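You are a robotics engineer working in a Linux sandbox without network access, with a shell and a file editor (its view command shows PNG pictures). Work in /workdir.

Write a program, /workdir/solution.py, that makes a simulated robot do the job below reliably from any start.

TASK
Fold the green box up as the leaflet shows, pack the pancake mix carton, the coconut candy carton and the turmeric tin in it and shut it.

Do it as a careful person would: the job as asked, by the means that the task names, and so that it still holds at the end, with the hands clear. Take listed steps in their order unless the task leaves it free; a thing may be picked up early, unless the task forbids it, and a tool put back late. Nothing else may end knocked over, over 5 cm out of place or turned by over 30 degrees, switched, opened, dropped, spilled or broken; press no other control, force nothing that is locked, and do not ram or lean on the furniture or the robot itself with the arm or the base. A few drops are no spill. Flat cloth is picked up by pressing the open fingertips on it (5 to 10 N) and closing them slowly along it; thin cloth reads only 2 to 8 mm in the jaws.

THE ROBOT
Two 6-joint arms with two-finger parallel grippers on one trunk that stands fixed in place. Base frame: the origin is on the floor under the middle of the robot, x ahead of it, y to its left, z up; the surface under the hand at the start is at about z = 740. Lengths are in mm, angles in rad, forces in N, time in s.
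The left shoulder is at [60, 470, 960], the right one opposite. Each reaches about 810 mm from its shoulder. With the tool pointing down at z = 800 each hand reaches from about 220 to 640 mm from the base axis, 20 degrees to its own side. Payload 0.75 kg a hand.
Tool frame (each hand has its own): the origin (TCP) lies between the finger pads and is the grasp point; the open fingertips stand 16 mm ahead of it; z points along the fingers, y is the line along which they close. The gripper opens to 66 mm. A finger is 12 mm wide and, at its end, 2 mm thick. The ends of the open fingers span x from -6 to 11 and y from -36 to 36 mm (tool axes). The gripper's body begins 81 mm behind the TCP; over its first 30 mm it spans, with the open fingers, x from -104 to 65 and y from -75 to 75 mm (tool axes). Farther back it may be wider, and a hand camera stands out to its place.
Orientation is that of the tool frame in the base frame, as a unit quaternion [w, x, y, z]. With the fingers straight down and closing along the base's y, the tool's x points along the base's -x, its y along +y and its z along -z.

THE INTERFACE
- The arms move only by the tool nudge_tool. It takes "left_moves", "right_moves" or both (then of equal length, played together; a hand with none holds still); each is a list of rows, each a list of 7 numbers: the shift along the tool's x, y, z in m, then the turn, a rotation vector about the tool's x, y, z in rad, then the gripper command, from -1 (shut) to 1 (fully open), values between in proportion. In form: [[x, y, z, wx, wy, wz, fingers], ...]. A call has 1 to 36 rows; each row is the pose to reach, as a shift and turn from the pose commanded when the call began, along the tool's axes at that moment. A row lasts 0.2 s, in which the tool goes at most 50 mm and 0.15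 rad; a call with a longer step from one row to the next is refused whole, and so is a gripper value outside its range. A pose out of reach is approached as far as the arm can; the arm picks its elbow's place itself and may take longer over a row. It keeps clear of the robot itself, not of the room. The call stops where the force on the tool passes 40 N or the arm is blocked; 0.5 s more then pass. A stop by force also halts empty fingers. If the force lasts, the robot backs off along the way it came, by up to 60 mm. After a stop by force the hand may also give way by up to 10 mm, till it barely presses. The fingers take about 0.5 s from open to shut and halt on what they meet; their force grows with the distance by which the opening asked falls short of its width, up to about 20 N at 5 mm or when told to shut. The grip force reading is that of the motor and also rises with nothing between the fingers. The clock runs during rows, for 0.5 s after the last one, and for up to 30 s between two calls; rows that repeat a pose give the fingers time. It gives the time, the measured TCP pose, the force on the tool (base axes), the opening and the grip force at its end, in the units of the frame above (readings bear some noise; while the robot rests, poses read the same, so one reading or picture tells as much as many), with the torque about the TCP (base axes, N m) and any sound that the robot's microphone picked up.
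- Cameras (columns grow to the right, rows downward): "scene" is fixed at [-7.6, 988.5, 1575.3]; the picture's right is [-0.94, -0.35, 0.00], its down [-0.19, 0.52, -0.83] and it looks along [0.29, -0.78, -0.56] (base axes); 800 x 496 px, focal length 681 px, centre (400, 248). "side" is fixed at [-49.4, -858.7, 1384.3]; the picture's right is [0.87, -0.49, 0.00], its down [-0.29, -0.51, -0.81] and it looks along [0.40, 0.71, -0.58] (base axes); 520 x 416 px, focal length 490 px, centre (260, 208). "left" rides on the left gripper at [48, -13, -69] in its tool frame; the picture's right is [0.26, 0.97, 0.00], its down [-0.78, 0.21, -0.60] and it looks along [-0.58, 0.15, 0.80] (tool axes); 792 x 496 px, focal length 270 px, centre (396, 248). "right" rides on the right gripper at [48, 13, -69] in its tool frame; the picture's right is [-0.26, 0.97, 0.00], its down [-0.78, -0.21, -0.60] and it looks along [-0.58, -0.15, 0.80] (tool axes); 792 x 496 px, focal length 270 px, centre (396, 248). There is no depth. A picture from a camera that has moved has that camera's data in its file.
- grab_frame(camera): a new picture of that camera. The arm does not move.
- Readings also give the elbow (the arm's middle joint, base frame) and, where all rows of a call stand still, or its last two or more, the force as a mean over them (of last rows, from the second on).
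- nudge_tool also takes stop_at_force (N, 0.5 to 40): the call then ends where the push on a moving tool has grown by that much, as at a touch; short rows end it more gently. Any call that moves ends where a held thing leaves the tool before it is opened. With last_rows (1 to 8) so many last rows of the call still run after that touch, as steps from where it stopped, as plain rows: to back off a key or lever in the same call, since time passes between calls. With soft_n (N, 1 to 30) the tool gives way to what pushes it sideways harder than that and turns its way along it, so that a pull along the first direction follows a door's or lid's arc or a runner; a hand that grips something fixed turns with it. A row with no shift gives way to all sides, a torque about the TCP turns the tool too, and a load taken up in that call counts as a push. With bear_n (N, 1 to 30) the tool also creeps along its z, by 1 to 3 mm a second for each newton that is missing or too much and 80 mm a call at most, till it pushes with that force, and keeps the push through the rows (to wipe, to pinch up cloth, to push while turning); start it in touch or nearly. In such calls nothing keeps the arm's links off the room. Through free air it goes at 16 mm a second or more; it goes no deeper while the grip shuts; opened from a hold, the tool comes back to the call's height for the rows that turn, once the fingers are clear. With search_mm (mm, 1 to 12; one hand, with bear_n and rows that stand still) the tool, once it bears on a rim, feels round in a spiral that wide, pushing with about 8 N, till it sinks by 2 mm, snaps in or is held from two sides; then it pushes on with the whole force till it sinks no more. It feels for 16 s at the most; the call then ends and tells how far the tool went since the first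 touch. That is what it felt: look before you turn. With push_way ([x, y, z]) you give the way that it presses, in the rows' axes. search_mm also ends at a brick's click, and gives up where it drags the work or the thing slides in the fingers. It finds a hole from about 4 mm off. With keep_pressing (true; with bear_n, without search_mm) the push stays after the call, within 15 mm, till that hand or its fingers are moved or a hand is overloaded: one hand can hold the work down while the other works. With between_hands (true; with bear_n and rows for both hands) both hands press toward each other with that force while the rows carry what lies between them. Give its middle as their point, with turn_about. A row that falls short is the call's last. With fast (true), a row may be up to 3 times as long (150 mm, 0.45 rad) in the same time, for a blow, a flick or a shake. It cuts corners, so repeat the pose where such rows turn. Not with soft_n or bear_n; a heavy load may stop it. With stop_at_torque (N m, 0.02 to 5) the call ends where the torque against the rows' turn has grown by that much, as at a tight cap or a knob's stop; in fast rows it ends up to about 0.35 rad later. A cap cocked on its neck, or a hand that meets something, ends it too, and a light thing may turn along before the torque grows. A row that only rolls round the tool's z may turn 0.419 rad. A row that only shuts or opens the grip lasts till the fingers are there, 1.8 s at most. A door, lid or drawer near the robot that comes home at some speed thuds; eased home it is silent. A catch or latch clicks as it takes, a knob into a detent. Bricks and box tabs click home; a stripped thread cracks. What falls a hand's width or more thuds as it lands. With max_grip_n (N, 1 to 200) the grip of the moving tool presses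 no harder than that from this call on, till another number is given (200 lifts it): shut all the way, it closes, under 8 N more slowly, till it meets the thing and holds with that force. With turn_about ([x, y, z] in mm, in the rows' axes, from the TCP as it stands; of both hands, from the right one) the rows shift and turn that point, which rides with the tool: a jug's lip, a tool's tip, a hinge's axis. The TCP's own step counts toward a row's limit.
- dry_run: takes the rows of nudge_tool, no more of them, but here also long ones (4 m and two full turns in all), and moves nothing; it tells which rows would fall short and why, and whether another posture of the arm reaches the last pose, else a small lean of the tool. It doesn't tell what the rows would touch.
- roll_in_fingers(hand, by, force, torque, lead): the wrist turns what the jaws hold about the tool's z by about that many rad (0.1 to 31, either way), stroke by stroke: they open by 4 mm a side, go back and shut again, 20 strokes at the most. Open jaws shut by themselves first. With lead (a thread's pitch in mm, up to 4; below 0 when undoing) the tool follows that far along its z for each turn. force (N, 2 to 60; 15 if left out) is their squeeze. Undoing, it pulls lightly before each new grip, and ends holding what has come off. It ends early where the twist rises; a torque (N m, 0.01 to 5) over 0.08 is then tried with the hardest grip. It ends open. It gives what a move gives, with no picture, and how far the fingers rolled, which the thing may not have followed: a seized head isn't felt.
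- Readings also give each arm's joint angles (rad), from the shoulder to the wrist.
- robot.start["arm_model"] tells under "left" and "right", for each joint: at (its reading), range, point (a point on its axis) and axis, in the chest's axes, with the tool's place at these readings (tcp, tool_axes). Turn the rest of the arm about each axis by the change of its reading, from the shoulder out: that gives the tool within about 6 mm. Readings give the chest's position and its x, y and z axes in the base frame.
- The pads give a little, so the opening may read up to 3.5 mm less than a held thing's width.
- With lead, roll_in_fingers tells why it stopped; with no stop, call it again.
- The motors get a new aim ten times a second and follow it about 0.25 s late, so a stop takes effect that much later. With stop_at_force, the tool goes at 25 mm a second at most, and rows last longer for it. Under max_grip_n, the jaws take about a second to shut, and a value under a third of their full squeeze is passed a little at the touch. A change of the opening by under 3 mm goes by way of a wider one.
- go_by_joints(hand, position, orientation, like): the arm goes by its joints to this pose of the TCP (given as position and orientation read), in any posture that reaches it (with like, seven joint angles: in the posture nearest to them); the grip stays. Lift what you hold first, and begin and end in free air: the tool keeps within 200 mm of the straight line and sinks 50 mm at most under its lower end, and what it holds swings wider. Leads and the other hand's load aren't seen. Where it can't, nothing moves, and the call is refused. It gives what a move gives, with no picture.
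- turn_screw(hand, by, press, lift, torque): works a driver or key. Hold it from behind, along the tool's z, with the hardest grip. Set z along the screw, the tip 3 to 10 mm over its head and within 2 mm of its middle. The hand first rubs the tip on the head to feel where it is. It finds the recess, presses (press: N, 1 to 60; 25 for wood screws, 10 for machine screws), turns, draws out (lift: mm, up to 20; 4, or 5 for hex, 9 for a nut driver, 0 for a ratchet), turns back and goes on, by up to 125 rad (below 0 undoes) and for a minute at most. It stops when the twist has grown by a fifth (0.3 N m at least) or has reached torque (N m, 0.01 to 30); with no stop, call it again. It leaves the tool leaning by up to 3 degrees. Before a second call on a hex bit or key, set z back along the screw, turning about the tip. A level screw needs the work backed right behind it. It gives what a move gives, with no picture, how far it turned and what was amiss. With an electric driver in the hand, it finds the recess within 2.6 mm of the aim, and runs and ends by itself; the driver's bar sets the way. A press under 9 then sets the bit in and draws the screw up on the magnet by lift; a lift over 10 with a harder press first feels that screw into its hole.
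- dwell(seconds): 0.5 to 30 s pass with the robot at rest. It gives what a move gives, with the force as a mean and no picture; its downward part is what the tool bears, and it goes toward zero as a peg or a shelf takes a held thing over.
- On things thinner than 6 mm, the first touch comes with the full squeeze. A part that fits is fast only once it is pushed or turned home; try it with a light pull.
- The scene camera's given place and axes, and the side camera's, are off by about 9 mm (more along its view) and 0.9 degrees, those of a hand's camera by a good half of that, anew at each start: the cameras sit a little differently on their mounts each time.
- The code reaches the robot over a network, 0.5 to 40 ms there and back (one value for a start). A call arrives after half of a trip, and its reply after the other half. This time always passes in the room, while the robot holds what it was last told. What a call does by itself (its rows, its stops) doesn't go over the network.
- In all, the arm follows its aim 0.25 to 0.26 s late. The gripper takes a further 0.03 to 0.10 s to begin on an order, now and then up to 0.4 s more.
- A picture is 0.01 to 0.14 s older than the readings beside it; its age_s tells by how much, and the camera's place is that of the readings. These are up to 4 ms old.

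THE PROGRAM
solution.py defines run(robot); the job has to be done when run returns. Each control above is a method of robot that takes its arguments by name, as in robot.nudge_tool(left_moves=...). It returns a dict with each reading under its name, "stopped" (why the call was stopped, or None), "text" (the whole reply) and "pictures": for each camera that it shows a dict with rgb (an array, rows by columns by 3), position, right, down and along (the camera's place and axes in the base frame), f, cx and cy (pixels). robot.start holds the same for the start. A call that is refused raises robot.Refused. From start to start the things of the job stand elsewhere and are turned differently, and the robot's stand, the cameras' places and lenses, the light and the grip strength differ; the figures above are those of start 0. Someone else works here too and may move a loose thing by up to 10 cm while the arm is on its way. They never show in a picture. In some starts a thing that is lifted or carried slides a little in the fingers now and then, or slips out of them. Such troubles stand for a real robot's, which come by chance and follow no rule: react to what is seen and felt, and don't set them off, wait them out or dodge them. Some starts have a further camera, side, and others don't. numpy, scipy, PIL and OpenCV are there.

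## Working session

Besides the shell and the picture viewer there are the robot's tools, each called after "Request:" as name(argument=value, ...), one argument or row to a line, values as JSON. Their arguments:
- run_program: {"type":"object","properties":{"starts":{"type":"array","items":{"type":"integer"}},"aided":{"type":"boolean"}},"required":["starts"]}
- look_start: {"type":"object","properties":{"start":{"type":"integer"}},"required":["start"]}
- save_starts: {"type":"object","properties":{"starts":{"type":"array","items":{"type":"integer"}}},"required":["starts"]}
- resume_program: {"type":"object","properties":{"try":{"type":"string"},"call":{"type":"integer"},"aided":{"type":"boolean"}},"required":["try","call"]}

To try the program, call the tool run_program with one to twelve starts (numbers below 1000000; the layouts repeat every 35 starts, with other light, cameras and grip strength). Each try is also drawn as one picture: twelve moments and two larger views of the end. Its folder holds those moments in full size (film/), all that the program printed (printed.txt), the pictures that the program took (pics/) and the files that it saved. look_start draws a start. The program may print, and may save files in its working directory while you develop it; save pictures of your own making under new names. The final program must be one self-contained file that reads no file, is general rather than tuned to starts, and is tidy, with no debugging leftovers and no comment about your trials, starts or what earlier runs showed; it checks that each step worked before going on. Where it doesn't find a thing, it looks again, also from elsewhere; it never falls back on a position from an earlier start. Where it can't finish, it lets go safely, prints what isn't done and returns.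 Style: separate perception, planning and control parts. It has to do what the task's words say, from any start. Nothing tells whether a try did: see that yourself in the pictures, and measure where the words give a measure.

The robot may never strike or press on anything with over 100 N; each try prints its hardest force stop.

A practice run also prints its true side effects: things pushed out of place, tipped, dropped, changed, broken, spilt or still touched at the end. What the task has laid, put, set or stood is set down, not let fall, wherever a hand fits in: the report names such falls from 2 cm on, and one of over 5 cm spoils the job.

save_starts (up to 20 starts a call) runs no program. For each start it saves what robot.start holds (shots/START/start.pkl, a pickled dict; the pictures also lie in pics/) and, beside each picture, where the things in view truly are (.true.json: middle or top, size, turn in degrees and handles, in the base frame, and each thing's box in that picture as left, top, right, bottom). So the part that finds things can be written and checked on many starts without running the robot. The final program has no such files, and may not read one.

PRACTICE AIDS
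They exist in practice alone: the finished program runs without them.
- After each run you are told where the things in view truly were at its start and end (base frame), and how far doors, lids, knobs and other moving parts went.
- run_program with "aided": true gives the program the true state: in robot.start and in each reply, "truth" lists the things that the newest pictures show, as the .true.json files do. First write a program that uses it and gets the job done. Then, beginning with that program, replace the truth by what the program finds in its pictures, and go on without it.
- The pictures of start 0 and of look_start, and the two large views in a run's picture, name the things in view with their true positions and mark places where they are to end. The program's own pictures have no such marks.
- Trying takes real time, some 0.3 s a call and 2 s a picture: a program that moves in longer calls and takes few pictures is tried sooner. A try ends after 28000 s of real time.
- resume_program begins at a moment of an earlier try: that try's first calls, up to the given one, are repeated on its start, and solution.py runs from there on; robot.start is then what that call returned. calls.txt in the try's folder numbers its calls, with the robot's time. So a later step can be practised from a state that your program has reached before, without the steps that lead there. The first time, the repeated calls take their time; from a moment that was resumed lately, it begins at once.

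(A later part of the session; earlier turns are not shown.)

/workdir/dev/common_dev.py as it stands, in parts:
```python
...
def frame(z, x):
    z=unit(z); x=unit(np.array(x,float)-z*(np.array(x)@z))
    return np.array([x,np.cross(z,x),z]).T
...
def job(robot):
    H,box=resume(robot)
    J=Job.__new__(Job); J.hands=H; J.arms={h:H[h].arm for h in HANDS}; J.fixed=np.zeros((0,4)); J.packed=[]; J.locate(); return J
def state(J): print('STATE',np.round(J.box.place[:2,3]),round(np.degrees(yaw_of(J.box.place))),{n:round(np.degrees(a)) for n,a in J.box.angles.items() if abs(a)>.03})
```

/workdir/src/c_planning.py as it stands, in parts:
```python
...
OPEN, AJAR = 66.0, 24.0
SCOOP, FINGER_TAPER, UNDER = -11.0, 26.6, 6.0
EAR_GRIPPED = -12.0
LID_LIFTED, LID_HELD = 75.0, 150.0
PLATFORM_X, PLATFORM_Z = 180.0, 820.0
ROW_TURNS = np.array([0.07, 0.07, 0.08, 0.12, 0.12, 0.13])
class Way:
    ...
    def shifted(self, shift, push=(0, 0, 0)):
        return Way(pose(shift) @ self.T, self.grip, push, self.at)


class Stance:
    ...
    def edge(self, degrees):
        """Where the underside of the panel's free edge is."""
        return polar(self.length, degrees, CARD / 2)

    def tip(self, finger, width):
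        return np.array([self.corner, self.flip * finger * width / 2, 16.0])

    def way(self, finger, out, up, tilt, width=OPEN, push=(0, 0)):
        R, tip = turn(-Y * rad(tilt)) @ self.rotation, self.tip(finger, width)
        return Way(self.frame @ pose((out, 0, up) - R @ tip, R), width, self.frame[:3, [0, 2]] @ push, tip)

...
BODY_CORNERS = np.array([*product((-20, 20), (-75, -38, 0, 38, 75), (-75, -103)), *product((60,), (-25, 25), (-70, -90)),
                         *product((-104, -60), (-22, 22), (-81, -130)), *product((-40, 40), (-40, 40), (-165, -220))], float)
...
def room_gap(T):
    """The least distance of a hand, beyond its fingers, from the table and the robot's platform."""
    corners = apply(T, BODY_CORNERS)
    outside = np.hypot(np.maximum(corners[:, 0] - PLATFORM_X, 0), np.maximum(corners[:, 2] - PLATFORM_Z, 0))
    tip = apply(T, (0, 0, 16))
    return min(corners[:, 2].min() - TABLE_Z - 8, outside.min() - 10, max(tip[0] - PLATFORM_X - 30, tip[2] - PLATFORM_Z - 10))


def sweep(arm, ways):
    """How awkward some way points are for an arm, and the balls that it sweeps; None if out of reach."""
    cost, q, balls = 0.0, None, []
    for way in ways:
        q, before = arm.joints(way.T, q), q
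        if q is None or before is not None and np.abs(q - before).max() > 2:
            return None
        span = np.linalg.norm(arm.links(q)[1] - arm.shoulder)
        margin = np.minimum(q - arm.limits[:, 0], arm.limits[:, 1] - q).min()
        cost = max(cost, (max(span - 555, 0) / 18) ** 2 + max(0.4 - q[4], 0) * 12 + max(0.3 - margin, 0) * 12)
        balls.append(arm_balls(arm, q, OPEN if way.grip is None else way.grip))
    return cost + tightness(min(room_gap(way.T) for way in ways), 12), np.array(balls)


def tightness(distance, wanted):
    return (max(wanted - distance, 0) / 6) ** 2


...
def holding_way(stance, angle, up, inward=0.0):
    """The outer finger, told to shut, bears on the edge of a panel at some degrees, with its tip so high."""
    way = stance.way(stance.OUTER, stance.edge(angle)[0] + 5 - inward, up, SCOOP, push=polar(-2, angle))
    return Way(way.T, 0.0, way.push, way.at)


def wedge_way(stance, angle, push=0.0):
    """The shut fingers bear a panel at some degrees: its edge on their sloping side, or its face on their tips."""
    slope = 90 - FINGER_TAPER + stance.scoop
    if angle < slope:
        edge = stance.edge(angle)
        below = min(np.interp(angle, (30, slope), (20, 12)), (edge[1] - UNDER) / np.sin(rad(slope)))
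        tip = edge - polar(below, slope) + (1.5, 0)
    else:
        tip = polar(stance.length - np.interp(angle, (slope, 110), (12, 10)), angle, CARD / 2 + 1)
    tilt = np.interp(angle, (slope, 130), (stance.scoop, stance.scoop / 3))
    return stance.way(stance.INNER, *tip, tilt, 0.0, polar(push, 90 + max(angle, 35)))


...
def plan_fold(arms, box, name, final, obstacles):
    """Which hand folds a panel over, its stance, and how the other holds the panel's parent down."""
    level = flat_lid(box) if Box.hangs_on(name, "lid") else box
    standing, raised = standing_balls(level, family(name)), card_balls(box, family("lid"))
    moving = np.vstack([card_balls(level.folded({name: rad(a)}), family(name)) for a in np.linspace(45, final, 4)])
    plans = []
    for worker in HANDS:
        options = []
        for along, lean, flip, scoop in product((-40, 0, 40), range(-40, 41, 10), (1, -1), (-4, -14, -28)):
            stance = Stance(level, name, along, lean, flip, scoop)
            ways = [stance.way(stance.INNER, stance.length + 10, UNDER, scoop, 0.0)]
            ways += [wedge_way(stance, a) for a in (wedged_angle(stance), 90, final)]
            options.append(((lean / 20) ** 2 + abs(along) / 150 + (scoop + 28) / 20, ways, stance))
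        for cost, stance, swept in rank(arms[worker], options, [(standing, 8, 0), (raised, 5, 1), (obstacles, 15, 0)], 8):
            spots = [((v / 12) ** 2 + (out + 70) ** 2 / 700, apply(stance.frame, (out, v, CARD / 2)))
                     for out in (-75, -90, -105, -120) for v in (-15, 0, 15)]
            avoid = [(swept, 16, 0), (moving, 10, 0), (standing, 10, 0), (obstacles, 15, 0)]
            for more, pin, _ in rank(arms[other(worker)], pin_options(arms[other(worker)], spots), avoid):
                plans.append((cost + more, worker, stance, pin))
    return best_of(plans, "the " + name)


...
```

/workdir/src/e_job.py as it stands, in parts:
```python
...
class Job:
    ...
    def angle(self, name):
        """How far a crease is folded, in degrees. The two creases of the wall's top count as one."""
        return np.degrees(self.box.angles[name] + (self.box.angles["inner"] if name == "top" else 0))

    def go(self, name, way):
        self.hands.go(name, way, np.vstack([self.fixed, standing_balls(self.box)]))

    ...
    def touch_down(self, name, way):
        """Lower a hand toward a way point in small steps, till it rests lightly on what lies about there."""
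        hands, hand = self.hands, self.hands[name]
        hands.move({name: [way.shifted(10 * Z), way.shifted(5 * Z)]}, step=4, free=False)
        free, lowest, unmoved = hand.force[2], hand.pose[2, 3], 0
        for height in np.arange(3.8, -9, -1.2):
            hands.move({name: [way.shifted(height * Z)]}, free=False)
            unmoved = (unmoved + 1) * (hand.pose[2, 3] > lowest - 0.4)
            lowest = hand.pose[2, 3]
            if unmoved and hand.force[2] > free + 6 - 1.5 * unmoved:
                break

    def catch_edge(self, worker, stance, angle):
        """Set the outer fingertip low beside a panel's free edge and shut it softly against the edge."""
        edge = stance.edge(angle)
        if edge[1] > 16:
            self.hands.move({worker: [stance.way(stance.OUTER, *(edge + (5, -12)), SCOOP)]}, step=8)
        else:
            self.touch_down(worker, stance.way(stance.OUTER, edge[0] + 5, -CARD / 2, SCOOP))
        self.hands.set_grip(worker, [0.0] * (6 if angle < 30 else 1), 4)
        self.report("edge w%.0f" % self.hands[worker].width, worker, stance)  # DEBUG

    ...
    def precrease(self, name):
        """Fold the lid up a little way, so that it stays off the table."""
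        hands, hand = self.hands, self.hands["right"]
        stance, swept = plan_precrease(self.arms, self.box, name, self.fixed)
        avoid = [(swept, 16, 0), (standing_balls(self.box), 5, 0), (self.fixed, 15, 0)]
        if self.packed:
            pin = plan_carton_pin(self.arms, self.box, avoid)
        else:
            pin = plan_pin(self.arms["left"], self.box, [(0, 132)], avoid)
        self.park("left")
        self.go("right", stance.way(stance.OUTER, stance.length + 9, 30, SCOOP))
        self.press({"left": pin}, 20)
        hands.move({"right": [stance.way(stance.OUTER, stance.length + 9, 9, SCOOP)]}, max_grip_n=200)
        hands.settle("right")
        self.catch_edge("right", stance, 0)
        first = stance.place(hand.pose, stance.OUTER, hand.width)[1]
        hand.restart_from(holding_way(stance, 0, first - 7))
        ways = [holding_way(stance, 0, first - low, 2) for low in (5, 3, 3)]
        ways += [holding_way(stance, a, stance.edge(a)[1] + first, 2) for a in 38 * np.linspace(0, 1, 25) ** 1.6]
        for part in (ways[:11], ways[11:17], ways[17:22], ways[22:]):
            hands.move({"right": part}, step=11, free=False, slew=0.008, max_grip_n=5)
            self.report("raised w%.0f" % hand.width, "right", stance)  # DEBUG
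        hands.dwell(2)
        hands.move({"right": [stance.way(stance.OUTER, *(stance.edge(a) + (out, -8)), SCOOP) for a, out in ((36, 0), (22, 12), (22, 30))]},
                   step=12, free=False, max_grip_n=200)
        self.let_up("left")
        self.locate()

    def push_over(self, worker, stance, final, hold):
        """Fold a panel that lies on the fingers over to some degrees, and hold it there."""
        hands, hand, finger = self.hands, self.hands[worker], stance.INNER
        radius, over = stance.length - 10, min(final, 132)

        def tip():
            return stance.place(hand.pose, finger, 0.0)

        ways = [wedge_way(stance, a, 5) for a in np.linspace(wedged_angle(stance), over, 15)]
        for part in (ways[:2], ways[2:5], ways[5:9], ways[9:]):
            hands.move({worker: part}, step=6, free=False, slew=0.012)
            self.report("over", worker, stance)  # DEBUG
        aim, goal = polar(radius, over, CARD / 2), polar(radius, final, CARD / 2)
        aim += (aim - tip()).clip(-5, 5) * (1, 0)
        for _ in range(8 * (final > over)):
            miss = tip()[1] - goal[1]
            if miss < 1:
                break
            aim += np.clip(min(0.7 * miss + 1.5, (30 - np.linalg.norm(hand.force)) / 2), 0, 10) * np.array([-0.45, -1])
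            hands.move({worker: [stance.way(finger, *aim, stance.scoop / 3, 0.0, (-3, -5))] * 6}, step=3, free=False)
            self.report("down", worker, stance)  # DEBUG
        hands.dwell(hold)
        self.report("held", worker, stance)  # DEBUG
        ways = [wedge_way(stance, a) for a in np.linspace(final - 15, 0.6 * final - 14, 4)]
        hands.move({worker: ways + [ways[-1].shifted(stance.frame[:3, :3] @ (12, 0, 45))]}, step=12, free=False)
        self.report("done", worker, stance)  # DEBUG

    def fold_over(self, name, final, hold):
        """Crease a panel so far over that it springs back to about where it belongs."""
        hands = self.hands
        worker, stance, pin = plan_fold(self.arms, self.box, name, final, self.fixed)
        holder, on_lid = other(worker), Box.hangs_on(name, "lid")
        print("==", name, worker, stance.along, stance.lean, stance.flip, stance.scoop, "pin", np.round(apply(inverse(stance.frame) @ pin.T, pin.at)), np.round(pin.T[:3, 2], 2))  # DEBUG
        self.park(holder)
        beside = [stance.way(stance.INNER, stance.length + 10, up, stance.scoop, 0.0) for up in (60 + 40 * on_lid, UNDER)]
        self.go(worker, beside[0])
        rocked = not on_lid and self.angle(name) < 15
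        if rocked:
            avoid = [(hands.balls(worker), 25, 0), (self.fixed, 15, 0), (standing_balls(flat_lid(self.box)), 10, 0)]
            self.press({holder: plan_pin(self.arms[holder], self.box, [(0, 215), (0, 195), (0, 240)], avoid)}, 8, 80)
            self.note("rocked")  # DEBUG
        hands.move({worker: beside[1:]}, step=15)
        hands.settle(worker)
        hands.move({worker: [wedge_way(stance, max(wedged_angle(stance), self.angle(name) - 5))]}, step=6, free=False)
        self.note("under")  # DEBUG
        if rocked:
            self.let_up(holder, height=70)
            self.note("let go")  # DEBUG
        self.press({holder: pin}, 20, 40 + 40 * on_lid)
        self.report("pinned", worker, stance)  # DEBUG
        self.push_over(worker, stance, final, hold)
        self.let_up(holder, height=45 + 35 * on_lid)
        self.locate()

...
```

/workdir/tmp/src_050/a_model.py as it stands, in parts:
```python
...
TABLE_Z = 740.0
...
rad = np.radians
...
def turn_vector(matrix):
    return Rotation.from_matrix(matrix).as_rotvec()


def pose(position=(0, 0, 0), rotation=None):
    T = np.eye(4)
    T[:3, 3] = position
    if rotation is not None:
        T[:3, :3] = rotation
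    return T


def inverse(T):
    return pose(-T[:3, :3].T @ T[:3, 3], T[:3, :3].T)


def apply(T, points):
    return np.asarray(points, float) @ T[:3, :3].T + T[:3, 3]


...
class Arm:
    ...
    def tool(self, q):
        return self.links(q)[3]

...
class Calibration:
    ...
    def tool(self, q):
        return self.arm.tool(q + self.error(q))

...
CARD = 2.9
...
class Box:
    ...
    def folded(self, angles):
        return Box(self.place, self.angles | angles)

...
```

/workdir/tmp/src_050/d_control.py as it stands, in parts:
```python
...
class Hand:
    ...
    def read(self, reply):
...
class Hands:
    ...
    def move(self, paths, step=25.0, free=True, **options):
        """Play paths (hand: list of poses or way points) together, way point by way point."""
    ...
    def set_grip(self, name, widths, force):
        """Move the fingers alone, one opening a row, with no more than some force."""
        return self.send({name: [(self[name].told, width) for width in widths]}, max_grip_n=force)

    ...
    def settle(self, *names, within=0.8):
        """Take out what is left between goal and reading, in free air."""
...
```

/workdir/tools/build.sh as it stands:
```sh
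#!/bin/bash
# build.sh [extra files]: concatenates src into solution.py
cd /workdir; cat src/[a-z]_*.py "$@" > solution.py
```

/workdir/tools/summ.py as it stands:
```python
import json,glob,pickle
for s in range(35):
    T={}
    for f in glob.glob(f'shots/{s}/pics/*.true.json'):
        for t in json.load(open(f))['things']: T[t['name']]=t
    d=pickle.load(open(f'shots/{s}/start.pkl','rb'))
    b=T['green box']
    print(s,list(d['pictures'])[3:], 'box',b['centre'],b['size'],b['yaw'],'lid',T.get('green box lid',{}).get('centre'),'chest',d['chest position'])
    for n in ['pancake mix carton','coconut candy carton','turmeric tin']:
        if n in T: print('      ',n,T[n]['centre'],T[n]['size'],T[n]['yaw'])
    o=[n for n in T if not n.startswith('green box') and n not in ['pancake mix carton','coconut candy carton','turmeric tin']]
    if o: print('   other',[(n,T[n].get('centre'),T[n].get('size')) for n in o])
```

```bash
cd /workdir; cut -c1-200 runs/051_start12/printed.txt | head -48; python3 tools/summ.py | cut -c1-170
```

```text
STATE [459.  78.] -175 {}
225 760 left hand would fall short: row 1 (row 1: the arm would meet the robot's body; short by 54.0 mm and 0.209 rad; no clear posture reaches the last pose 
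225 765 left hand would fall short: row 1 (row 1: the arm would meet the robot's body; short by 49.0 mm and 0.192 rad; no clear posture reaches the last pose 
225 770 left hand would fall short: row 1 (row 1: the arm would meet the robot's body; short by 45.0 mm and 0.175 rad; no clear posture reaches the last pose 
225 775 left hand would fall short: row 1 (row 1: the arm would meet the robot's body; short by 40.0 mm and 0.157 rad; no clear posture reaches the last pose 
225 780 left hand would fall short: row 1 (row 1: the arm would meet the robot's body; short by 34.0 mm and 0.14 rad; no clear posture reaches the last pose f
250 758 every row is in reach
262 758 every row is in reach
275 758 every row is in reach
  plan sliding the blank 0.1
  plan sliding the blank 0.4
press {'left': (array([-1.4,  1. , 12.8]), 7.0), 'right': (array([-1.7, -3.5, 12.6]), 7.0)}
short [[-2. -3. -0.]
 [-5.  3. -0.]] [array([ 3.9, -1.1,  0.7]), array([6. , 3. , 4.5])]
short [[-1. -2. -0.]
 [-2.  2. -0.]] [array([2.5, 1. , 2.5]), array([5.6, 2.2, 4.8])]
short [[ 3.  1. -0.]
 [ 1. -0. -0.]] [array([-0.2,  1.2, -1.9]), array([3.7, 1.1, 4.6])]
STATE [407.  72.] -174 {}
  plan lifting the lid 0.0
  plan holding the box 1.5
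press {'left': (array([-3.9,  3. , 17.8]), 12.0)}
edge w0 tip [195.1   6.1] r,u 195.1 5.8 F [-1.  2.] ang 0.1 [0. 0.]
raised w0 tip [193.3  31.9] r,u 193.3 31.6 F [-0. -2.] ang 0.1 [0. 0.]
raised w0 tip [189.  67.] r,u 189.1 66.7 F [-0. -2.] ang 0.1 [0. 0.]
raised w0 tip [177.7 102.5] r,u 177.9 102.2 F [ 1. -2.] ang 0.1 [0. 0.]
raised w0 tip [150.6 149.3] r,u 150.8 149.0 F [ 1. -1.] ang 0.1 [0. 0.]
STATE [407.  72.] -174 {}
0 ['side'] box [416.0, 10.0, 741.0] [183.0, 193.0, 3.0] 178.0 lid [406.0, -231.0, 741.0] chest [-0.2, -0.1, 959.7]
       pancake mix carton [409.0, -531.0, 752.0] [130.0, 55.0, 24.0] 136.0
       coconut candy carton [437.0, 346.0, 750.0] [100.0, 45.0, 20.0] 148.0
       turmeric tin [328.0, 304.0, 751.0] [54.0, 54.0, 22.0] -40.0
1 ['side'] box [449.0, 106.0, 741.0] [183.0, 193.0, 3.0] 178.0 lid [439.0, -135.0, 741.0] chest [-0.2, 0.1, 960.1]
       pancake mix carton [502.0, -442.0, 752.0] [130.0, 55.0, 24.0] 96.0
       coconut candy carton [494.0, 388.0, 750.0] [100.0, 45.0, 20.0] -168.0
       turmeric tin [654.0, 269.0, 751.0] [54.0, 54.0, 22.0] -119.0
2 ['side'] box [452.0, 101.0, 741.0] [183.0, 193.0, 3.0] 147.0 lid [319.0, -100.0, 741.0] chest [-0.2, 0.1, 960.1]
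       pancake mix carton [420.0, -397.0, 752.0] [130.0, 55.0, 24.0] -48.0
       coconut candy carton [411.0, 419.0, 750.0] [100.0, 45.0, 20.0] 164.0
       turmeric tin [608.0, 330.0, 751.0] [54.0, 54.0, 22.0] -38.0
3 ['side'] box [420.0, 112.0, 741.0] [183.0, 193.0, 3.0] -168.0 lid [472.0, -124.0, 741.0] chest [-0.2, 0.2, 960.0]
       pancake mix carton [468.0, -513.0, 752.0] [130.0, 55.0, 24.0] 20.0
       coconut candy carton [435.0, 426.0, 750.0] [100.0, 45.0, 20.0] 11.0
       turmeric tin [325.0, 366.0, 751.0] [54.0, 54.0, 22.0] 13.0
4 ['side'] box [423.0, 87.0, 741.0] [183.0, 193.0, 3.0] -173.0 lid [452.0, -152.0, 741.0] chest [-0.1, 0.2, 960.1]
       pancake mix carton [592.0, -499.0, 752.0] [130.0, 55.0, 24.0] 161.0
       coconut candy carton [668.0, 226.0, 750.0] [100.0, 45.0, 20.0] -174.0
       turmeric tin [463.0, 376.0, 751.0] [54.0, 54.0, 22.0] -68.0
5 ['side'] box [364.0, 50.0, 741.0] [183.0, 193.0, 3.0] 176.0 lid [349.0, -191.0, 741.0] chest [-0.2, -0.0, 960.0]
       pancake mix carton [433.0, -427.0, 752.0] [130.0, 55.0, 24.0] -94.0
       coconut candy carton [317.0, 367.0, 750.0] [100.0, 45.0, 20.0] 100.0
       turmeric tin [559.0, 310.0, 751.0] [54.0, 54.0, 22.0] 131.0
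6 ['side'] box [475.0, -29.0, 741.0] [183.0, 193.0, 3.0] 168.0 lid [424.0, -265.0, 741.0] chest [0.0, -0.1, 960.2]
       pancake mix carton [598.0, -497.0, 752.0] [130.0, 55.0, 24.0] -169.0
       coconut candy carton [672.0, 263.0, 750.0] [100.0, 45.0, 20.0] -105.0
       turmeric tin [482.0, 308.0, 751.0] [54.0, 54.0, 22.0] -50.0
7 ['side'] box [452.0, 101.0, 741.0] [183.0, 193.0, 3.0] -176.0 lid [469.0, -140.0, 741.0] chest [-0.0, -0.1, 959.9]
       pancake mix carton [520.0, -404.0, 752.0] [130.0, 55.0, 24.0] -113.0
       coconut candy carton [541.0, 428.0, 750.0] [100.0, 45.0, 20.0] -63.0
       turmeric tin [312.0, 407.0, 751.0] [54.0, 54.0, 22.0] 28.0
8 ['side'] box [409.0, 0.0, 741.0] [183.0, 193.0, 3.0] -172.0 lid [444.0, -239.0, 741.0] chest [0.3, -0.2, 959.9]
       pancake mix carton [355.0, -446.0, 752.0] [130.0, 55.0, 24.0] 140.0
       coconut candy carton [418.0, 303.0, 750.0] [100.0, 45.0, 20.0] 114.0
       turmeric tin [301.0, 274.0, 751.0] [54.0, 54.0, 22.0] 2.0
9 ['side'] box [332.0, 31.0, 741.0] [183.0, 193.0, 3.0] 144.0 lid [191.0, -166.0, 741.0] chest [-0.0, 0.0, 960.1]
       pancake mix carton [544.0, -431.0, 752.0] [130.0, 55.0, 24.0] -118.0
       coconut candy carton [399.0, 324.0, 750.0] [100.0, 45.0, 20.0] -102.0
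       turmeric tin [314.0, 377.0, 751.0] [54.0, 54.0, 22.0] 150.0
   other [('leaflet', [650.0, 23.0, 873.0], [420.0, 193.0, 265.0])]
10 ['side'] box [437.0, 30.0, 741.0] [183.0, 193.0, 3.0] -170.0 lid [478.0, -208.0, 741.0] chest [-0.0, 0.2, 960.0]
       pancake mix carton [394.0, -430.0, 752.0] [130.0, 55.0, 24.0] 175.0
       coconut candy carton [400.0, 307.0, 750.0] [100.0, 45.0, 20.0] 4.0
       turmeric tin [397.0, 486.0, 751.0] [54.0, 54.0, 22.0] -83.0
11 ['side'] box [495.0, 30.0, 741.0] [183.0, 193.0, 3.0] 173.0 lid [465.0, -209.0, 741.0] chest [-0.1, -0.1, 960.2]
       pancake mix carton [516.0, -467.0, 752.0] [130.0, 55.0, 24.0] -68.0
       coconut candy carton [593.0, 405.0, 750.0] [100.0, 45.0, 20.0] -107.0
       turmeric tin [488.0, 431.0, 751.0] [54.0, 54.0, 22.0] -15.0
12 ['side'] box [459.0, 78.0, 741.0] [183.0, 193.0, 3.0] -175.0 lid [481.0, -162.0, 741.0] chest [-0.0, -0.0, 960.0]
       pancake mix carton [408.0, -432.0, 752.0] [130.0, 55.0, 24.0] -172.0
       coconut candy carton [631.0, 349.0, 750.0] [100.0, 45.0, 20.0] -27.0
       turmeric tin [300.0, 374.0, 751.0] [54.0, 54.0, 22.0] -114.0
13 ['side'] box [448.0, 80.0, 741.0] [183.0, 193.0, 3.0] 179.0 lid [446.0, -161.0, 741.0] chest [0.1, 0.2, 960.0]
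       pancake mix carton [529.0, -398.0, 752.0] [130.0, 55.0, 24.0] -151.0
       coconut candy carton [477.0, 421.0, 750.0] [100.0, 45.0, 20.0] 116.0
       turmeric tin [354.0, 388.0, 751.0] [54.0, 54.0, 22.0] 96.0
14 ['side'] box [380.0, 100.0, 741.0] [183.0, 193.0, 3.0] -163.0 lid [449.0, -131.0, 741.0] chest [0.1, -0.0, 960.0]
       pancake mix carton [574.0, -426.0, 752.0] [130.0, 55.0, 24.0] 113.0
       coconut candy carton [648.0, 350.0, 750.0] [100.0, 45.0, 20.0] -150.0
       turmeric tin [323.0, 487.0, 751.0] [54.0, 54.0, 22.0] 120.0
15 ['side'] box [404.0, -29.0, 741.0] [183.0, 193.0, 3.0] 164.0 lid [338.0, -261.0, 741.0] chest [0.0, 0.1, 959.9]
       pancake mix carton [464.0, -496.0, 752.0] [130.0, 55.0, 24.0] 85.0
       coconut candy carton [496.0, 276.0, 750.0] [100.0, 45.0, 20.0] -161.0
       turmeric tin [359.0, 295.0, 751.0] [54.0, 54.0, 22.0] -76.0
16 ['side'] box [367.0, 43.0, 741.0] [183.0, 193.0, 3.0] 145.0 lid [229.0, -154.0, 741.0] chest [0.0, 0.0, 960.0]
       pancake mix carton [363.0, -446.0, 752.0] [130.0, 55.0, 24.0] 31.0
       coconut candy carton [503.0, 320.0, 750.0] [100.0, 45.0, 20.0] -37.0
       turmeric tin [397.0, 313.0, 751.0] [54.0, 54.0, 22.0] 121.0
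17 ['side'] box [405.0, 33.0, 741.0] [183.0, 193.0, 3.0] 160.0 lid [322.0, -194.0, 741.0] chest [0.0, 0.1, 960.2]
       pancake mix carton [598.0, -418.0, 752.0] [130.0, 55.0, 24.0] -155.0
       coconut candy carton [623.0, 266.0, 750.0] [100.0, 45.0, 20.0] -16.0
       turmeric tin [380.0, 323.0, 751.0] [54.0, 54.0, 22.0] -118.0
18 ['side'] box [460.0, 7.0, 741.0] [183.0, 193.0, 3.0] -175.0 lid [480.0, -234.0, 741.0] chest [-0.1, -0.0, 960.0]
       pancake mix carton [575.0, -448.0, 752.0] [130.0, 55.0, 24.0] 104.0
       coconut candy carton [528.0, 341.0, 750.0] [100.0, 45.0, 20.0] 51.0
       turmeric tin [373.0, 351.0, 751.0] [54.0, 54.0, 22.0] -18.0
19 ['side'] box [388.0, 75.0, 741.0] [183.0, 193.0, 3.0] 165.0 lid [327.0, -159.0, 741.0] chest [0.0, -0.0, 959.9]
       pancake mix carton [324.0, -379.0, 752.0] [130.0, 55.0, 24.0] 39.0
       coconut candy carton [384.0, 501.0, 750.0] [100.0, 45.0, 20.0] -111.0
       turmeric tin [533.0, 344.0, 751.0] [54.0, 54.0, 22.0] -120.0
20 ['side'] box [425.0, 4.0, 741.0] [183.0, 193.0, 3.0] 149.0 lid [299.0, -202.0, 741.0] chest [0.0, 0.0, 959.9]
       pancake mix carton [398.0, -441.0, 752.0] [130.0, 55.0, 24.0] 137.0
       coconut candy carton [481.0, 448.0, 750.0] [100.0, 45.0, 20.0] -55.0
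       turmeric tin [324.0, 377.0, 751.0] [54.0, 54.0, 22.0] 142.0
21 ['side'] box [412.0, -48.0, 741.0] [183.0, 193.0, 3.0] 155.0 lid [311.0, -267.0, 741.0] chest [-0.0, -0.0, 959.9]
       pancake mix carton [609.0, -446.0, 752.0] [130.0, 55.0, 24.0] 8.0
       coconut candy carton [487.0, 232.0, 750.0] [100.0, 45.0, 20.0] -88.0
       turmeric tin [316.0, 399.0, 751.0] [54.0, 54.0, 22.0] -167.0
22 ['side'] box [425.0, 172.0, 741.0] [183.0, 193.0, 3.0] 153.0 lid [315.0, -43.0, 741.0] chest [-0.1, 0.0, 960.0]
       pancake mix carton [354.0, -324.0, 752.0] [130.0, 55.0, 24.0] -16.0
       coconut candy carton [628.0, 472.0, 750.0] [100.0, 45.0, 20.0] -50.0
       turmeric tin [439.0, 517.0, 751.0] [54.0, 54.0, 22.0] -95.0
23 ['side'] box [400.0, 113.0, 741.0] [183.0, 193.0, 3.0] -173.0 lid [428.0, -126.0, 741.0] chest [-0.1, -0.1, 959.9]
       pancake mix carton [395.0, -404.0, 752.0] [130.0, 55.0, 24.0] 49.0
       coconut candy carton [624.0, 329.0, 750.0] [100.0, 45.0, 20.0] 44.0
       turmeric tin [388.0, 503.0, 751.0] [54.0, 54.0, 22.0] -123.0
24 ['side'] box [395.0, 84.0, 741.0] [183.0, 193.0, 3.0] 164.0 lid [330.0, -148.0, 741.0] chest [-0.0, -0.1, 959.9]
       pancake mix carton [626.0, -320.0, 752.0] [130.0, 55.0, 24.0] 178.0
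       coconut candy carton [523.0, 441.0, 750.0] [100.0, 45.0, 20.0] -100.0
       turmeric tin [401.0, 415.0, 751.0] [54.0, 54.0, 22.0] -109.0
25 ['side'] box [373.0, -59.0, 741.0] [183.0, 193.0, 3.0] 165.0 lid [308.0, -291.0, 741.0] chest [-0.1, 0.0, 959.9]
       pancake mix carton [463.0, -484.0, 752.0] [130.0, 55.0, 24.0] -158.0
       coconut candy carton [448.0, 234.0, 750.0] [100.0, 45.0, 20.0] 4.0
       turmeric tin [314.0, 267.0, 751.0] [54.0, 54.0, 22.0] -145.0
26 ['side'] box [375.0, -38.0, 741.0] [183.0, 193.0, 3.0] 157.0 lid [282.0, -260.0, 741.0] chest [0.1, 0.1, 960.1]
       pancake mix carton [575.0, -489.0, 752.0] [130.0, 55.0, 24.0] 139.0
       coconut candy carton [315.0, 382.0, 750.0] [100.0, 45.0, 20.0] 10.0
       turmeric tin [351.0, 276.0, 751.0] [54.0, 54.0, 22.0] -14.0
27 ['side'] box [395.0, 79.0, 741.0] [183.0, 193.0, 3.0] -171.0 lid [434.0, -160.0, 741.0] chest [-0.2, -0.3, 960.0]
       pancake mix carton [410.0, -476.0, 752.0] [130.0, 55.0, 24.0] 58.0
       coconut candy carton [553.0, 379.0, 750.0] [100.0, 45.0, 20.0] 55.0
       turmeric tin [286.0, 320.0, 751.0] [54.0, 54.0, 22.0] -81.0
28 ['side'] box [472.0, 23.0, 741.0] [183.0, 193.0, 3.0] -180.0 lid [472.0, -218.0, 741.0] chest [-0.1, 0.0, 960.1]
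       pancake mix carton [513.0, -473.0, 752.0] [130.0, 55.0, 24.0] -114.0
       coconut candy carton [420.0, 353.0, 750.0] [100.0, 45.0, 20.0] 84.0
       turmeric tin [285.0, 333.0, 751.0] [54.0, 54.0, 22.0] 8.0
29 ['side'] box [449.0, 36.0, 741.0] [183.0, 193.0, 3.0] -176.0 lid [467.0, -204.0, 741.0] chest [-0.0, 0.1, 960.1]
       pancake mix carton [282.0, -396.0, 752.0] [130.0, 55.0, 24.0] 93.0
       coconut candy carton [493.0, 328.0, 750.0] [100.0, 45.0, 20.0] -52.0
       turmeric tin [349.0, 301.0, 751.0] [54.0, 54.0, 22.0] -55.0
30 ['side'] box [439.0, 249.0, 741.0] [183.0, 193.0, 3.0] -177.0 lid [451.0, 8.0, 741.0] chest [0.2, -0.0, 960.0]
       pancake mix carton [351.0, -335.0, 752.0] [130.0, 55.0, 24.0] -5.0
       coconut candy carton [418.0, 548.0, 750.0] [100.0, 45.0, 20.0] 80.0
       turmeric tin [316.0, 519.0, 751.0] [54.0, 54.0, 22.0] 2.0
31 ['side'] box [492.0, 33.0, 741.0] [183.0, 193.0, 3.0] 166.0 lid [432.0, -201.0, 741.0] chest [0.2, 0.2, 959.9]
       pancake mix carton [462.0, -479.0, 752.0] [130.0, 55.0, 24.0] -29.0
       coconut candy carton [346.0, 261.0, 750.0] [100.0, 45.0, 20.0] 18.0
       turmeric tin [594.0, 356.0, 751.0] [54.0, 54.0, 22.0] 180.0
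32 ['side'] box [295.0, 32.0, 741.0] [183.0, 193.0, 3.0] -166.0 lid [352.0, -202.0, 741.0] chest [-0.3, -0.2, 959.8]
       pancake mix carton [490.0, -398.0, 752.0] [130.0, 55.0, 24.0] 22.0
       coconut candy carton [455.0, 315.0, 750.0] [100.0, 45.0, 20.0] -42.0
       turmeric tin [343.0, 479.0, 751.0] [54.0, 54.0, 22.0] -45.0
33 ['side'] box [412.0, 45.0, 741.0] [183.0, 193.0, 3.0] 172.0 lid [380.0, -194.0, 741.0] chest [-0.1, 0.1, 960.0]
       pancake mix carton [337.0, -418.0, 752.0] [130.0, 55.0, 24.0] -168.0
       coconut candy carton [492.0, 310.0, 750.0] [100.0, 45.0, 20.0] -24.0
       turmeric tin [305.0, 353.0, 751.0] [54.0, 54.0, 22.0] 101.0
34 ['side'] box [414.0, 99.0, 741.0] [183.0, 193.0, 3.0] 168.0 lid [364.0, -137.0, 741.0] chest [-0.0, 0.0, 960.0]
       pancake mix carton [445.0, -415.0, 752.0] [130.0, 55.0, 24.0] 83.0
       coconut candy carton [706.0, 374.0, 750.0] [100.0, 45.0, 20.0] 40.0
       turmeric tin [396.0, 372.0, 751.0] [54.0, 54.0, 22.0] 136.0
```

```bash
cd /workdir; python3 - <<'E'
p='src/c_planning.py'; s=open(p).read()
s=s.replace('PLATFORM_X, PLATFORM_Z = 180.0, 820.0','PLATFORM_X, PLATFORM_Z = 175.0, 895.0')
s=s.replace('return min(corners[:, 2].min() - TABLE_Z - 8, outside.min() - 10, max(tip[0] - PLATFORM_X - 30, tip[2] - PLATFORM_Z - 10))','return min(corners[:, 2].min() - TABLE_Z - 8, 3 * outside.min() - 12, max(tip[0] - PLATFORM_X - 30, tip[2] - PLATFORM_Z))')
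s=s.replace('(1, -1), (-4, -14, -28)):','(1, -1), (7, -4, -14, -28)):')
s=s.replace('stance.length + 10, UNDER','stance.length + 7, UNDER')
s=s.replace("tilt = np.interp(angle, (slope, 130), (stance.scoop, stance.scoop / 3))","tilt = np.interp(angle, (slope, 130), (stance.scoop, OVER_TILT))")
s=s.replace("SCOOP, FINGER_TAPER, UNDER = -11.0, 26.6, 6.0","SCOOP, OVER_TILT, FINGER_TAPER, UNDER = -11.0, -8.0, 26.6, 5.0")
s=s.replace("cost + tightness(min(room_gap(way.T) for way in ways), 12), np.array(balls)","cost + 2 * tightness(min(room_gap(way.T) for way in ways), 14), np.array(balls)")
open(p,'w').write(s)
p='src/e_job.py'; s=open(p).read()
s=s.replace('stance.length + 10, up, stance.scoop','stance.length + 7, up, stance.scoop').replace('*aim, stance.scoop / 3,','*aim, OVER_TILT,')
a=s.index('        free, lowest, unmoved = hand.force'); b=s.index('    def catch_edge')
s=s[:a]+'''        free, lowest, unmoved = hand.force[2], hand.pose[2, 3], 0
        for height in np.arange(3.8, -18, -1.2):
            hands.move({name: [way.shifted(height * Z)]}, free=False)
            unmoved = (unmoved + 1) * (hand.pose[2, 3] > lowest - 0.4)
            lowest = hand.pose[2, 3]
            eased = 1.5 * unmoved * (lowest < way.T[2, 3] + 2.5)
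            print("  down %.1f %.1f %.1f" % (height, lowest - way.T[2, 3], hand.force[2] - free), end=";")  # DEBUG
            if unmoved and hand.force[2] > free + 7 - eased:
                break

'''+s[b:]
open(p,'w').write(s)
E
cat > dev/e21.py <<'E'
def run(robot):
    J=job(robot); H=J.hands; state(J)
    M=os.environ.get('MOCK')
    if M: Job.locate=lambda s:None
    if not M:
      for tag,R,y,z in [('y||x',frame([0,0,-1],[0,1,0]),100,758),('y||x',frame([0,0,-1],[0,1,0]),0,758),('y||x z800',frame([0,0,-1],[0,1,0]),100,800),('y||x z830',frame([0,0,-1],[0,1,0]),100,830),('cam in',frame([0,0,-1],[-1,0,0]),100,758),('big in',frame([0,0,-1],[1,0.3,0]),100,758),('lean30',frame([0,-.58,-1],[0,1,0]),100,758),('lean30b',frame([0,-.58,-1],[0,-1,0]),100,758),('tilt30',frame([.58,0,-1],[-1,0,0]),100,758)]:
        lo,hi=180,380
        for k in range(6):
            x=(lo+hi)/2; rows=[]
            for xx in (400,x):
                D=inverse(H['left'].arm.tool(H['left'].told))@pose((xx,y,z),R); rows.append([*map(float,D[:3,3]/1000),*map(float,turn_vector(D[:3,:3])),-1.])
            t=robot.dry_run(left_moves=rows)['text']
            if 'every row' in t: hi=x
            else: lo=x; why=t[27:90]
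        c=apply(pose((hi,y,z),R),BODY_CORNERS); k=c[:,0].argmin(); print(tag,y,round(hi),np.round(c[k]),why)
    J.precrease('lid'); state(J)
    if M: J.box=J.box.folded({'lid':rad(20)})
    if J.angle('lid')<8: return
    for n,a in (('far side',158),('near side',158)):
        J.fold_over(n,a,5); state(J)
        if M: J.box=J.box.folded({n:rad(.6*(a-10))})
E
tools/build.sh dev/common_dev.py dev/e21.py; sed -n '38,56p' runs/051_start12/calls.txt | tr '\n' ';'; python3 tools/t7.py | head -7
```

```text
38 58.9 s dry_run;39 58.9 s dry_run;40 59.0 s dry_run;41 59.0 s dry_run;42 62.1 s nudge_tool;43 66.1 s nudge_tool;44 67.2 s nudge_tool;45 68.7 s nudge_tool;46 69.4 s nudge_tool;47 70.2 s nudge_tool;48 73.9 s nudge_tool;49 74.9 s nudge_tool;50 75.6 s nudge_tool;51 76.5 s nudge_tool;52 78.4 s nudge_tool;53 78.4 s grab_frame;54 80.4 s nudge_tool;55 82.6 s nudge_tool;56 86.1 s nudge_tool;near side (385, 70, 188) 9.7 right 40 -40 1 7 reach 10.3 room [0, 29, 69, 42] pin reach 0.0 room 37 gap 18 stand 22 [-90.  -0.   1.]
near side (400, 70, 180) 6.5 right 0 -20 -1 7 reach 6.0 room [4, 51, 90, 64] pin reach 0.0 room 17 gap 16 stand 9 [-90.   0.   1.]
near side (420, 70, 180) 5.9 right 0 -20 -1 -4 reach 1.3 room [9, 53, 89, 64] pin reach 0.0 room 17 gap 16 stand 9 [-90.  -0.   1.]
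near side (400, 60, 195) 7.0 right 40 -10 -1 -4 reach 4.0 room [6, 74, 111, 85] pin reach 0.4 room 17 gap 14 stand 9 [-90. -15.   1.]
near side (400, 60, 165) 7.0 left 0 10 1 7 reach 0.0 room [29, 65, 105, 85] pin reach 0.0 room 17 gap 14 stand 8 [-90.  15.   1.]
near side (385, 60, 210) 6.6 right 40 -10 -1 -14 reach 0.0 room [14, 66, 106, 85] pin reach 0.4 room 17 gap 14 stand 10 [-90. -15.   1.]
near side (385, 60, 150) 7.2 left -40 10 1 -4 reach 0.0 room [60, 75, 111, 85] pin reach 0.4 room 17 gap 14 stand 7 [-90.  15.   1.]
```

Request:
resume_program(
  try="runs/051_start12",
  call=52,
  aided=true,
)

```text
start 12: the program ran to its end; ended at 120 s after 80 calls; force stops 0; side effects: none; picture: runs/052_start12/film.png
truly, at the start (base frame, mm): green box middle [459.0, 78.0, 741.0], turned -175.0 degrees; pancake mix carton middle [408.0, -432.0, 752.0], turned -172.0 degrees; green box inside top [459.0, 76.0, 743.0], turned -175.0 degrees; coconut candy carton middle [631.0, 349.0, 750.0], turned -27.0 degrees; turmeric tin middle [300.0, 374.0, 751.0], turned -114.0 degrees; green box right back ear middle [353.0, -55.0, 741.0], turned to 0.0 degrees (shut 90.0, open 0.0); green box right lid wing middle [374.0, -176.0, 741.0], turned to 0.0 degrees (shut 90.0, open 0.0); green box back wall middle [470.0, -45.0, 741.0], turned to -0.0 degrees (shut 90.0, open 0.0); green box right front ear middle [330.0, 189.0, 741.0], turned to -0.0 degrees (shut 90.0, open 0.0); green box right side middle [341.0, 67.0, 741.0], turned to 0.0 degrees (shut 90.0, open 0.0); green box lid middle [481.0, -162.0, 741.0], turned to 0.0 degrees (shut 90.0, open 0.0); green box inner wall middle [441.0, 260.0, 741.0], turned to -0.0 degrees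 (shut 90.0, open 0.0); green box wall top middle [444.0, 230.0, 741.0], turned to -0.0 degrees (shut 90.0, open 0.0); green box front wall middle [447.0, 201.0, 741.0], turned to -0.0 degrees (shut 90.0, open 0.0); green box lid flap middle [492.0, -275.0, 741.0], turned to 0.0 degrees (shut 90.0, open 0.0); green box left back ear middle [588.0, -33.0, 741.0], turned to 0.0 degrees (shut 90.0, open 0.0)
truly, at the end (base frame, mm): green box middle [408.0, 71.0, 742.0], turned -173.0 degrees; pancake mix carton middle [408.0, -432.0, 752.0], turned -172.0 degrees; green box inside top [408.0, 69.0, 743.0], turned -173.0 degrees; coconut candy carton middle [631.0, 349.0, 750.0], turned -27.0 degrees; turmeric tin middle [300.0, 374.0, 751.0], turned -114.0 degrees; green box back wall middle [422.0, -52.0, 741.0], turned to 0.0 degrees (shut 90.0, open 0.0); green box lid flap middle [448.0, -282.0, 742.0], turned to -0.1 degrees (shut 90.0, open 0.0); green box lid middle [435.0, -169.0, 742.0], turned to 0.0 degrees (shut 90.0, open 0.0); green box right back ear middle [305.0, -64.0, 742.0], turned to 0.0 degrees (shut 90.0, open 0.0); green box left back ear middle [539.0, -37.0, 742.0], turned to 0.0 degrees (shut 90.0, open 0.0); green box right lid wing middle [329.0, -185.0, 742.0], turned to 0.1 degrees (shut 90.0, open 0.0); green box left lid wing middle [543.0, -160.0, 742.0], turned to 0.1 degrees (shut 90.0, open 0.0); green box right side middle [291.0, 57.0, 742.0], turned to 0.0 degrees (shut 90.0, open 0.0); green box left side middle [525.0, 84.0, 742.0], turned to 0.0 degrees (shut 90.0, open 0.0); green box front wall middle [394.0, 193.0, 742.0], turned to -0.0 degrees (shut 90.0, open 0.0); green box right front ear middle [277.0, 179.0, 742.0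], turned to -0.0 degrees (shut 90.0, open 0.0)
truly, parts that move: green box right back ear turns from 90 (shut) to 0 (open) degrees: 0 at the start, 0 to 0 on the way, 0 at the end; green box right lid wing turns from 90 (shut) to 0 (open) degrees: 0 at the start, 0 to 0.1 on the way, 0.1 at the end; green box back wall turns from 90 (shut) to 0 (open) degrees: -0 at the start, -0 to -0 on the way, 0 at the end; green box right front ear turns from 90 (shut) to 0 (open) degrees: -0 at the start, -0 to -0 on the way, -0 at the end; green box right side turns from 90 (shut) to 0 (open) degrees: 0 at the start, 0 to 0 on the way, 0 at the end; green box lid turns from 90 (shut) to 0 (open) degrees: 0 at the start, 0 to 0.1 on the way, 0 at the end; green box inner wall turns from 90 (shut) to 0 (open) degrees: -0 at the start, -0 to -0 on the way, -0 at the end; green box wall top turns from 90 (shut) to 0 (open) degrees: -0 at the start, -0 to 0.5 on the way, 0.4 at the end
resumed at 78.40_382.5_-40.2.pkl off 0.40
STATE [407.  72.] -174 {}
y||x 100 246 [171.  80. 833.]  row 2 (row 2: the arm would meet the robot's body; short by 5.
y||x 0 380 [305. -20. 833.]  row 1, 2 (row 1: the arm would meet the other arm; short by 30
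y||x z800 100 192 [118.  80. 875.]  row 2 (row 2: the arm would meet the robot's body; short by 7.
y||x z830 100 183 [108.  80. 905.]  row 2 (row 2: the arm would meet the robot's body; short by 7.
cam in 100 230 [170.  75. 828.]  row 2 (row 2: the arm would meet the robot's body; short by 4.
big in 100 208 [102.  91. 839.]  row 2 (row 2: the arm would meet the robot's body; short by 6.
lean30 100 249 [174. 120. 833.]  row 2 (row 2: the arm would meet the robot's body; short by 5.
lean30b 100 249 [174. 155. 813.]  row 2 (row 2: the arm would meet the robot's body; short by 6.
tilt30 100 271 [126.  60. 928.]  row 2 (row 2: the arm would meet the robot's body; short by 4.
  plan lifting the lid 0.0
  plan holding the box 1.5
press {'left': (array([-5. ,  5.8, 17.8]), 12.0)}
  down 3.8 4.7 0.7;  down 2.6 4.0 -0.1;  down 1.4 3.0 2.2;  down 0.2 3.0 4.7;  down -1.0 3.0 6.2;  down -2.2 2.8 8.2;edge w0 tip [194.6   5.1] r,u 194.7 4.8 F [0. 1.] ang 0.1 [1. 4.]
raised w0 tip [192.   32.2] r,u 192.1 31.8 F [-1. -3.] ang 0.1 [1. 4.]
raised w0 tip [187.7  65.8] r,u 187.8 65.5 F [ 1. -2.] ang 0.1 [1. 4.]
raised w0 tip [177.2 102.6] r,u 177.3 102.3 F [ 2. -3.] ang 0.1 [1. 4.]
raised w0 tip [148.8 148.9] r,u 149.0 148.6 F [ 1. -2.] ang 0.1 [1. 4.]
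STATE [408.  71.] -173 {}
```

```bash
cd /workdir; cut -c1-330 runs/052_start12/printed.txt | head -70
```

```text
resumed at 78.40_382.5_-40.2.pkl off 0.40
STATE [407.  72.] -174 {}
y||x 100 246 [171.  80. 833.]  row 2 (row 2: the arm would meet the robot's body; short by 5.
y||x 0 380 [305. -20. 833.]  row 1, 2 (row 1: the arm would meet the other arm; short by 30
y||x z800 100 192 [118.  80. 875.]  row 2 (row 2: the arm would meet the robot's body; short by 7.
y||x z830 100 183 [108.  80. 905.]  row 2 (row 2: the arm would meet the robot's body; short by 7.
cam in 100 230 [170.  75. 828.]  row 2 (row 2: the arm would meet the robot's body; short by 4.
big in 100 208 [102.  91. 839.]  row 2 (row 2: the arm would meet the robot's body; short by 6.
lean30 100 249 [174. 120. 833.]  row 2 (row 2: the arm would meet the robot's body; short by 5.
lean30b 100 249 [174. 155. 813.]  row 2 (row 2: the arm would meet the robot's body; short by 6.
tilt30 100 271 [126.  60. 928.]  row 2 (row 2: the arm would meet the robot's body; short by 4.
  plan lifting the lid 0.0
  plan holding the box 1.5
press {'left': (array([-5. ,  5.8, 17.8]), 12.0)}
  down 3.8 4.7 0.7;  down 2.6 4.0 -0.1;  down 1.4 3.0 2.2;  down 0.2 3.0 4.7;  down -1.0 3.0 6.2;  down -2.2 2.8 8.2;edge w0 tip [194.6   5.1] r,u 194.7 4.8 F [0. 1.] ang 0.1 [1. 4.]
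raised w0 tip [192.   32.2] r,u 192.1 31.8 F [-1. -3.] ang 0.1 [1. 4.]
raised w0 tip [187.7  65.8] r,u 187.8 65.5 F [ 1. -2.] ang 0.1 [1. 4.]
raised w0 tip [177.2 102.6] r,u 177.3 102.3 F [ 2. -3.] ang 0.1 [1. 4.]
raised w0 tip [148.8 148.9] r,u 149.0 148.6 F [ 1. -2.] ang 0.1 [1. 4.]
STATE [408.  71.] -173 {}
```

```bash
cd /workdir
python3 - <<'E'
p='src/c_planning.py'; s=open(p).read()
s=s.replace('PLATFORM_X, PLATFORM_Z = 175.0, 895.0','PLATFORM_X, PLATFORM_Z = 173.0, 837.0')
s=s.replace('max(tip[0] - PLATFORM_X - 30, tip[2] - PLATFORM_Z))','max(tip[0] - PLATFORM_X - 35, tip[2] - PLATFORM_Z))')
open(p,'w').write(s)
p='src/e_job.py'; s=open(p).read()
s=s.replace('''        self.go("right", stance.way(stance.OUTER, stance.length + 9, 30, SCOOP))''','''        self.go("right", stance.way(stance.OUTER, stance.length + 14, 30, SCOOP))''')
s=s.replace('''stance.length + 9, 9, SCOOP)]}, max_grip_n=200)
        hands.settle("right")
        self.catch_edge("right", stance, 0)''','''stance.length + 14, 9, SCOOP)]}, max_grip_n=200)
        hands.settle("right")
        self.touch_down("right", stance.way(stance.OUTER, stance.length + 14, -CARD / 2, SCOOP))
        hands.set_grip("right", [0.0] * 6, 4)
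        self.report("edge w%.0f" % hand.width, "right", stance)  # DEBUG''')
s=s.replace('holding_way(stance, 0, first - 7))','holding_way(stance, 0, first - 7, -9))').replace('first - low, 2) for','first - low, -7) for').replace('stance.edge(a)[1] + first, 2) for','stance.edge(a)[1] + first, -7) for')
open(p,'w').write(s)
p='dev/e21.py'; s=open(p).read()
a=s.index('    if not M:'); b=s.index("    J.precrease")
open(p,'w').write(s[:a]+s[b:])
E
tools/build.sh dev/common_dev.py dev/e21.py
```

```text
(no output)
```

Request:
resume_program(
  try="runs/051_start12",
  call=52,
  aided=true,
)

```text
start 12: the program ran to its end; ended at 118 s after 25 calls; force stops 0; side effects: none; picture: runs/053_start12/film.png
truly, at the start (base frame, mm): green box middle [459.0, 78.0, 741.0], turned -175.0 degrees; pancake mix carton middle [408.0, -432.0, 752.0], turned -172.0 degrees; green box inside top [459.0, 76.0, 743.0], turned -175.0 degrees; coconut candy carton middle [631.0, 349.0, 750.0], turned -27.0 degrees; turmeric tin middle [300.0, 374.0, 751.0], turned -114.0 degrees; green box right back ear middle [353.0, -55.0, 741.0], turned to 0.0 degrees (shut 90.0, open 0.0); green box right lid wing middle [374.0, -176.0, 741.0], turned to 0.0 degrees (shut 90.0, open 0.0); green box back wall middle [470.0, -45.0, 741.0], turned to -0.0 degrees (shut 90.0, open 0.0); green box right front ear middle [330.0, 189.0, 741.0], turned to -0.0 degrees (shut 90.0, open 0.0); green box right side middle [341.0, 67.0, 741.0], turned to 0.0 degrees (shut 90.0, open 0.0); green box lid middle [481.0, -162.0, 741.0], turned to 0.0 degrees (shut 90.0, open 0.0); green box inner wall middle [441.0, 260.0, 741.0], turned to -0.0 degrees (shut 90.0, open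 0.0); green box wall top middle [444.0, 230.0, 741.0], turned to -0.0 degrees (shut 90.0, open 0.0); green box front wall middle [447.0, 201.0, 741.0], turned to -0.0 degrees (shut 90.0, open 0.0); green box lid flap middle [492.0, -275.0, 741.0], turned to 0.0 degrees (shut 90.0, open 0.0); green box left back ear middle [588.0, -33.0, 741.0], turned to 0.0 degrees (shut 90.0, open 0.0)
truly, at the end (base frame, mm): green box middle [407.0, 72.0, 742.0], turned -173.0 degrees; pancake mix carton middle [408.0, -432.0, 752.0], turned -172.0 degrees; coconut candy carton middle [631.0, 349.0, 750.0], turned -27.0 degrees; turmeric tin middle [300.0, 374.0, 751.0], turned -114.0 degrees; green box back wall middle [422.0, -50.0, 742.0], turned to -0.0 degrees (shut 90.0, open 0.0); green box lid flap middle [451.0, -279.0, 751.0], turned to 0.8 degrees (shut 90.0, open 0.0); green box lid middle [437.0, -167.0, 746.0], turned to 2.5 degrees (shut 90.0, open 0.0); green box right back ear middle [305.0, -64.0, 742.0], turned to 0.0 degrees (shut 90.0, open 0.0); green box left back ear middle [539.0, -35.0, 742.0], turned to 0.0 degrees (shut 90.0, open 0.0); green box right lid wing middle [330.0, -184.0, 746.0], turned to 0.1 degrees (shut 90.0, open 0.0); green box left lid wing middle [544.0, -157.0, 746.0], turned to 0.1 degrees (shut 90.0, open 0.0); green box right side middle [290.0, 58.0, 742.0], turned to 0.0 degrees (shut 90.0, open 0.0); green box left side middle [524.0, 87.0, 742.0], turned to 0.0 degrees (shut 90.0, open 0.0); green box front wall middle [391.0, 195.0, 742.0], turned to -0.0 degrees (shut 90.0, open 0.0); green box right front ear middle [274.0, 179.0, 742.0], turned to 0.0 degrees (shut 90.0, open 0.0); green box wall top middle [388.0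, 224.0, 742.0], turned to 0.4 degrees (shut 90.0, open 0.0)
truly, parts that move: green box right back ear turns from 90 (shut) to 0 (open) degrees: 0 at the start, 0 to 0 on the way, 0 at the end; green box right lid wing turns from 90 (shut) to 0 (open) degrees: 0 at the start, 0 to 0.1 on the way, 0.1 at the end; green box back wall turns from 90 (shut) to 0 (open) degrees: -0 at the start, -0.1 to -0 on the way, -0 at the end; green box right front ear turns from 90 (shut) to 0 (open) degrees: -0 at the start, -0 to -0 on the way, 0 at the end; green box right side turns from 90 (shut) to 0 (open) degrees: 0 at the start, 0 to 0 on the way, 0 at the end; green box lid turns from 90 (shut) to 0 (open) degrees: 0 at the start, 0 to 13.8 on the way, 2.5 at the end; green box inner wall turns from 90 (shut) to 0 (open) degrees: -0 at the start, -0 to -0 on the way, -0 at the end; green box wall top turns from 90 (shut) to 0 (open) degrees: -0 at the start, -0 to 0.4 on the way, 0.4 at the end
resumed at 78.40_382.5_-40.2.pkl off 0.40
STATE [407.  72.] -174 {}
  plan lifting the lid 0.0
  plan holding the box 1.5
press {'left': (array([-1. ,  1.8, 18.8]), np.float64(14.6))}
  down 3.8 1.9 -0.9;  down 2.6 0.1 -0.4;  down 1.4 0.0 4.4;  down 0.2 0.0 6.3;edge w28 tip [229.1  -1.7] r,u 229.1 -2.1 F [5. 5.] ang 0.1 [0. 4.]
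raised w23 tip [227.6  19.9] r,u 228.5 -2.0 F [11. -2.] ang 5.5 [-0.  3.]
raised w23 tip [221.7  55.1] r,u 228.4 0.7 F [ 9. -1.] ang 13.8 [-0.  3.]
raised w22 tip [204.2  94.5] r,u 208.2 85.2 F [ 1. -2.] ang 2.6 [-0.  3.]
raised w0 tip [159.6 143. ] r,u 165.6 135.9 F [ 1. -2.] ang 2.5 [-0.  3.]
STATE [407.  72.] -173 {'lid': 2}
```

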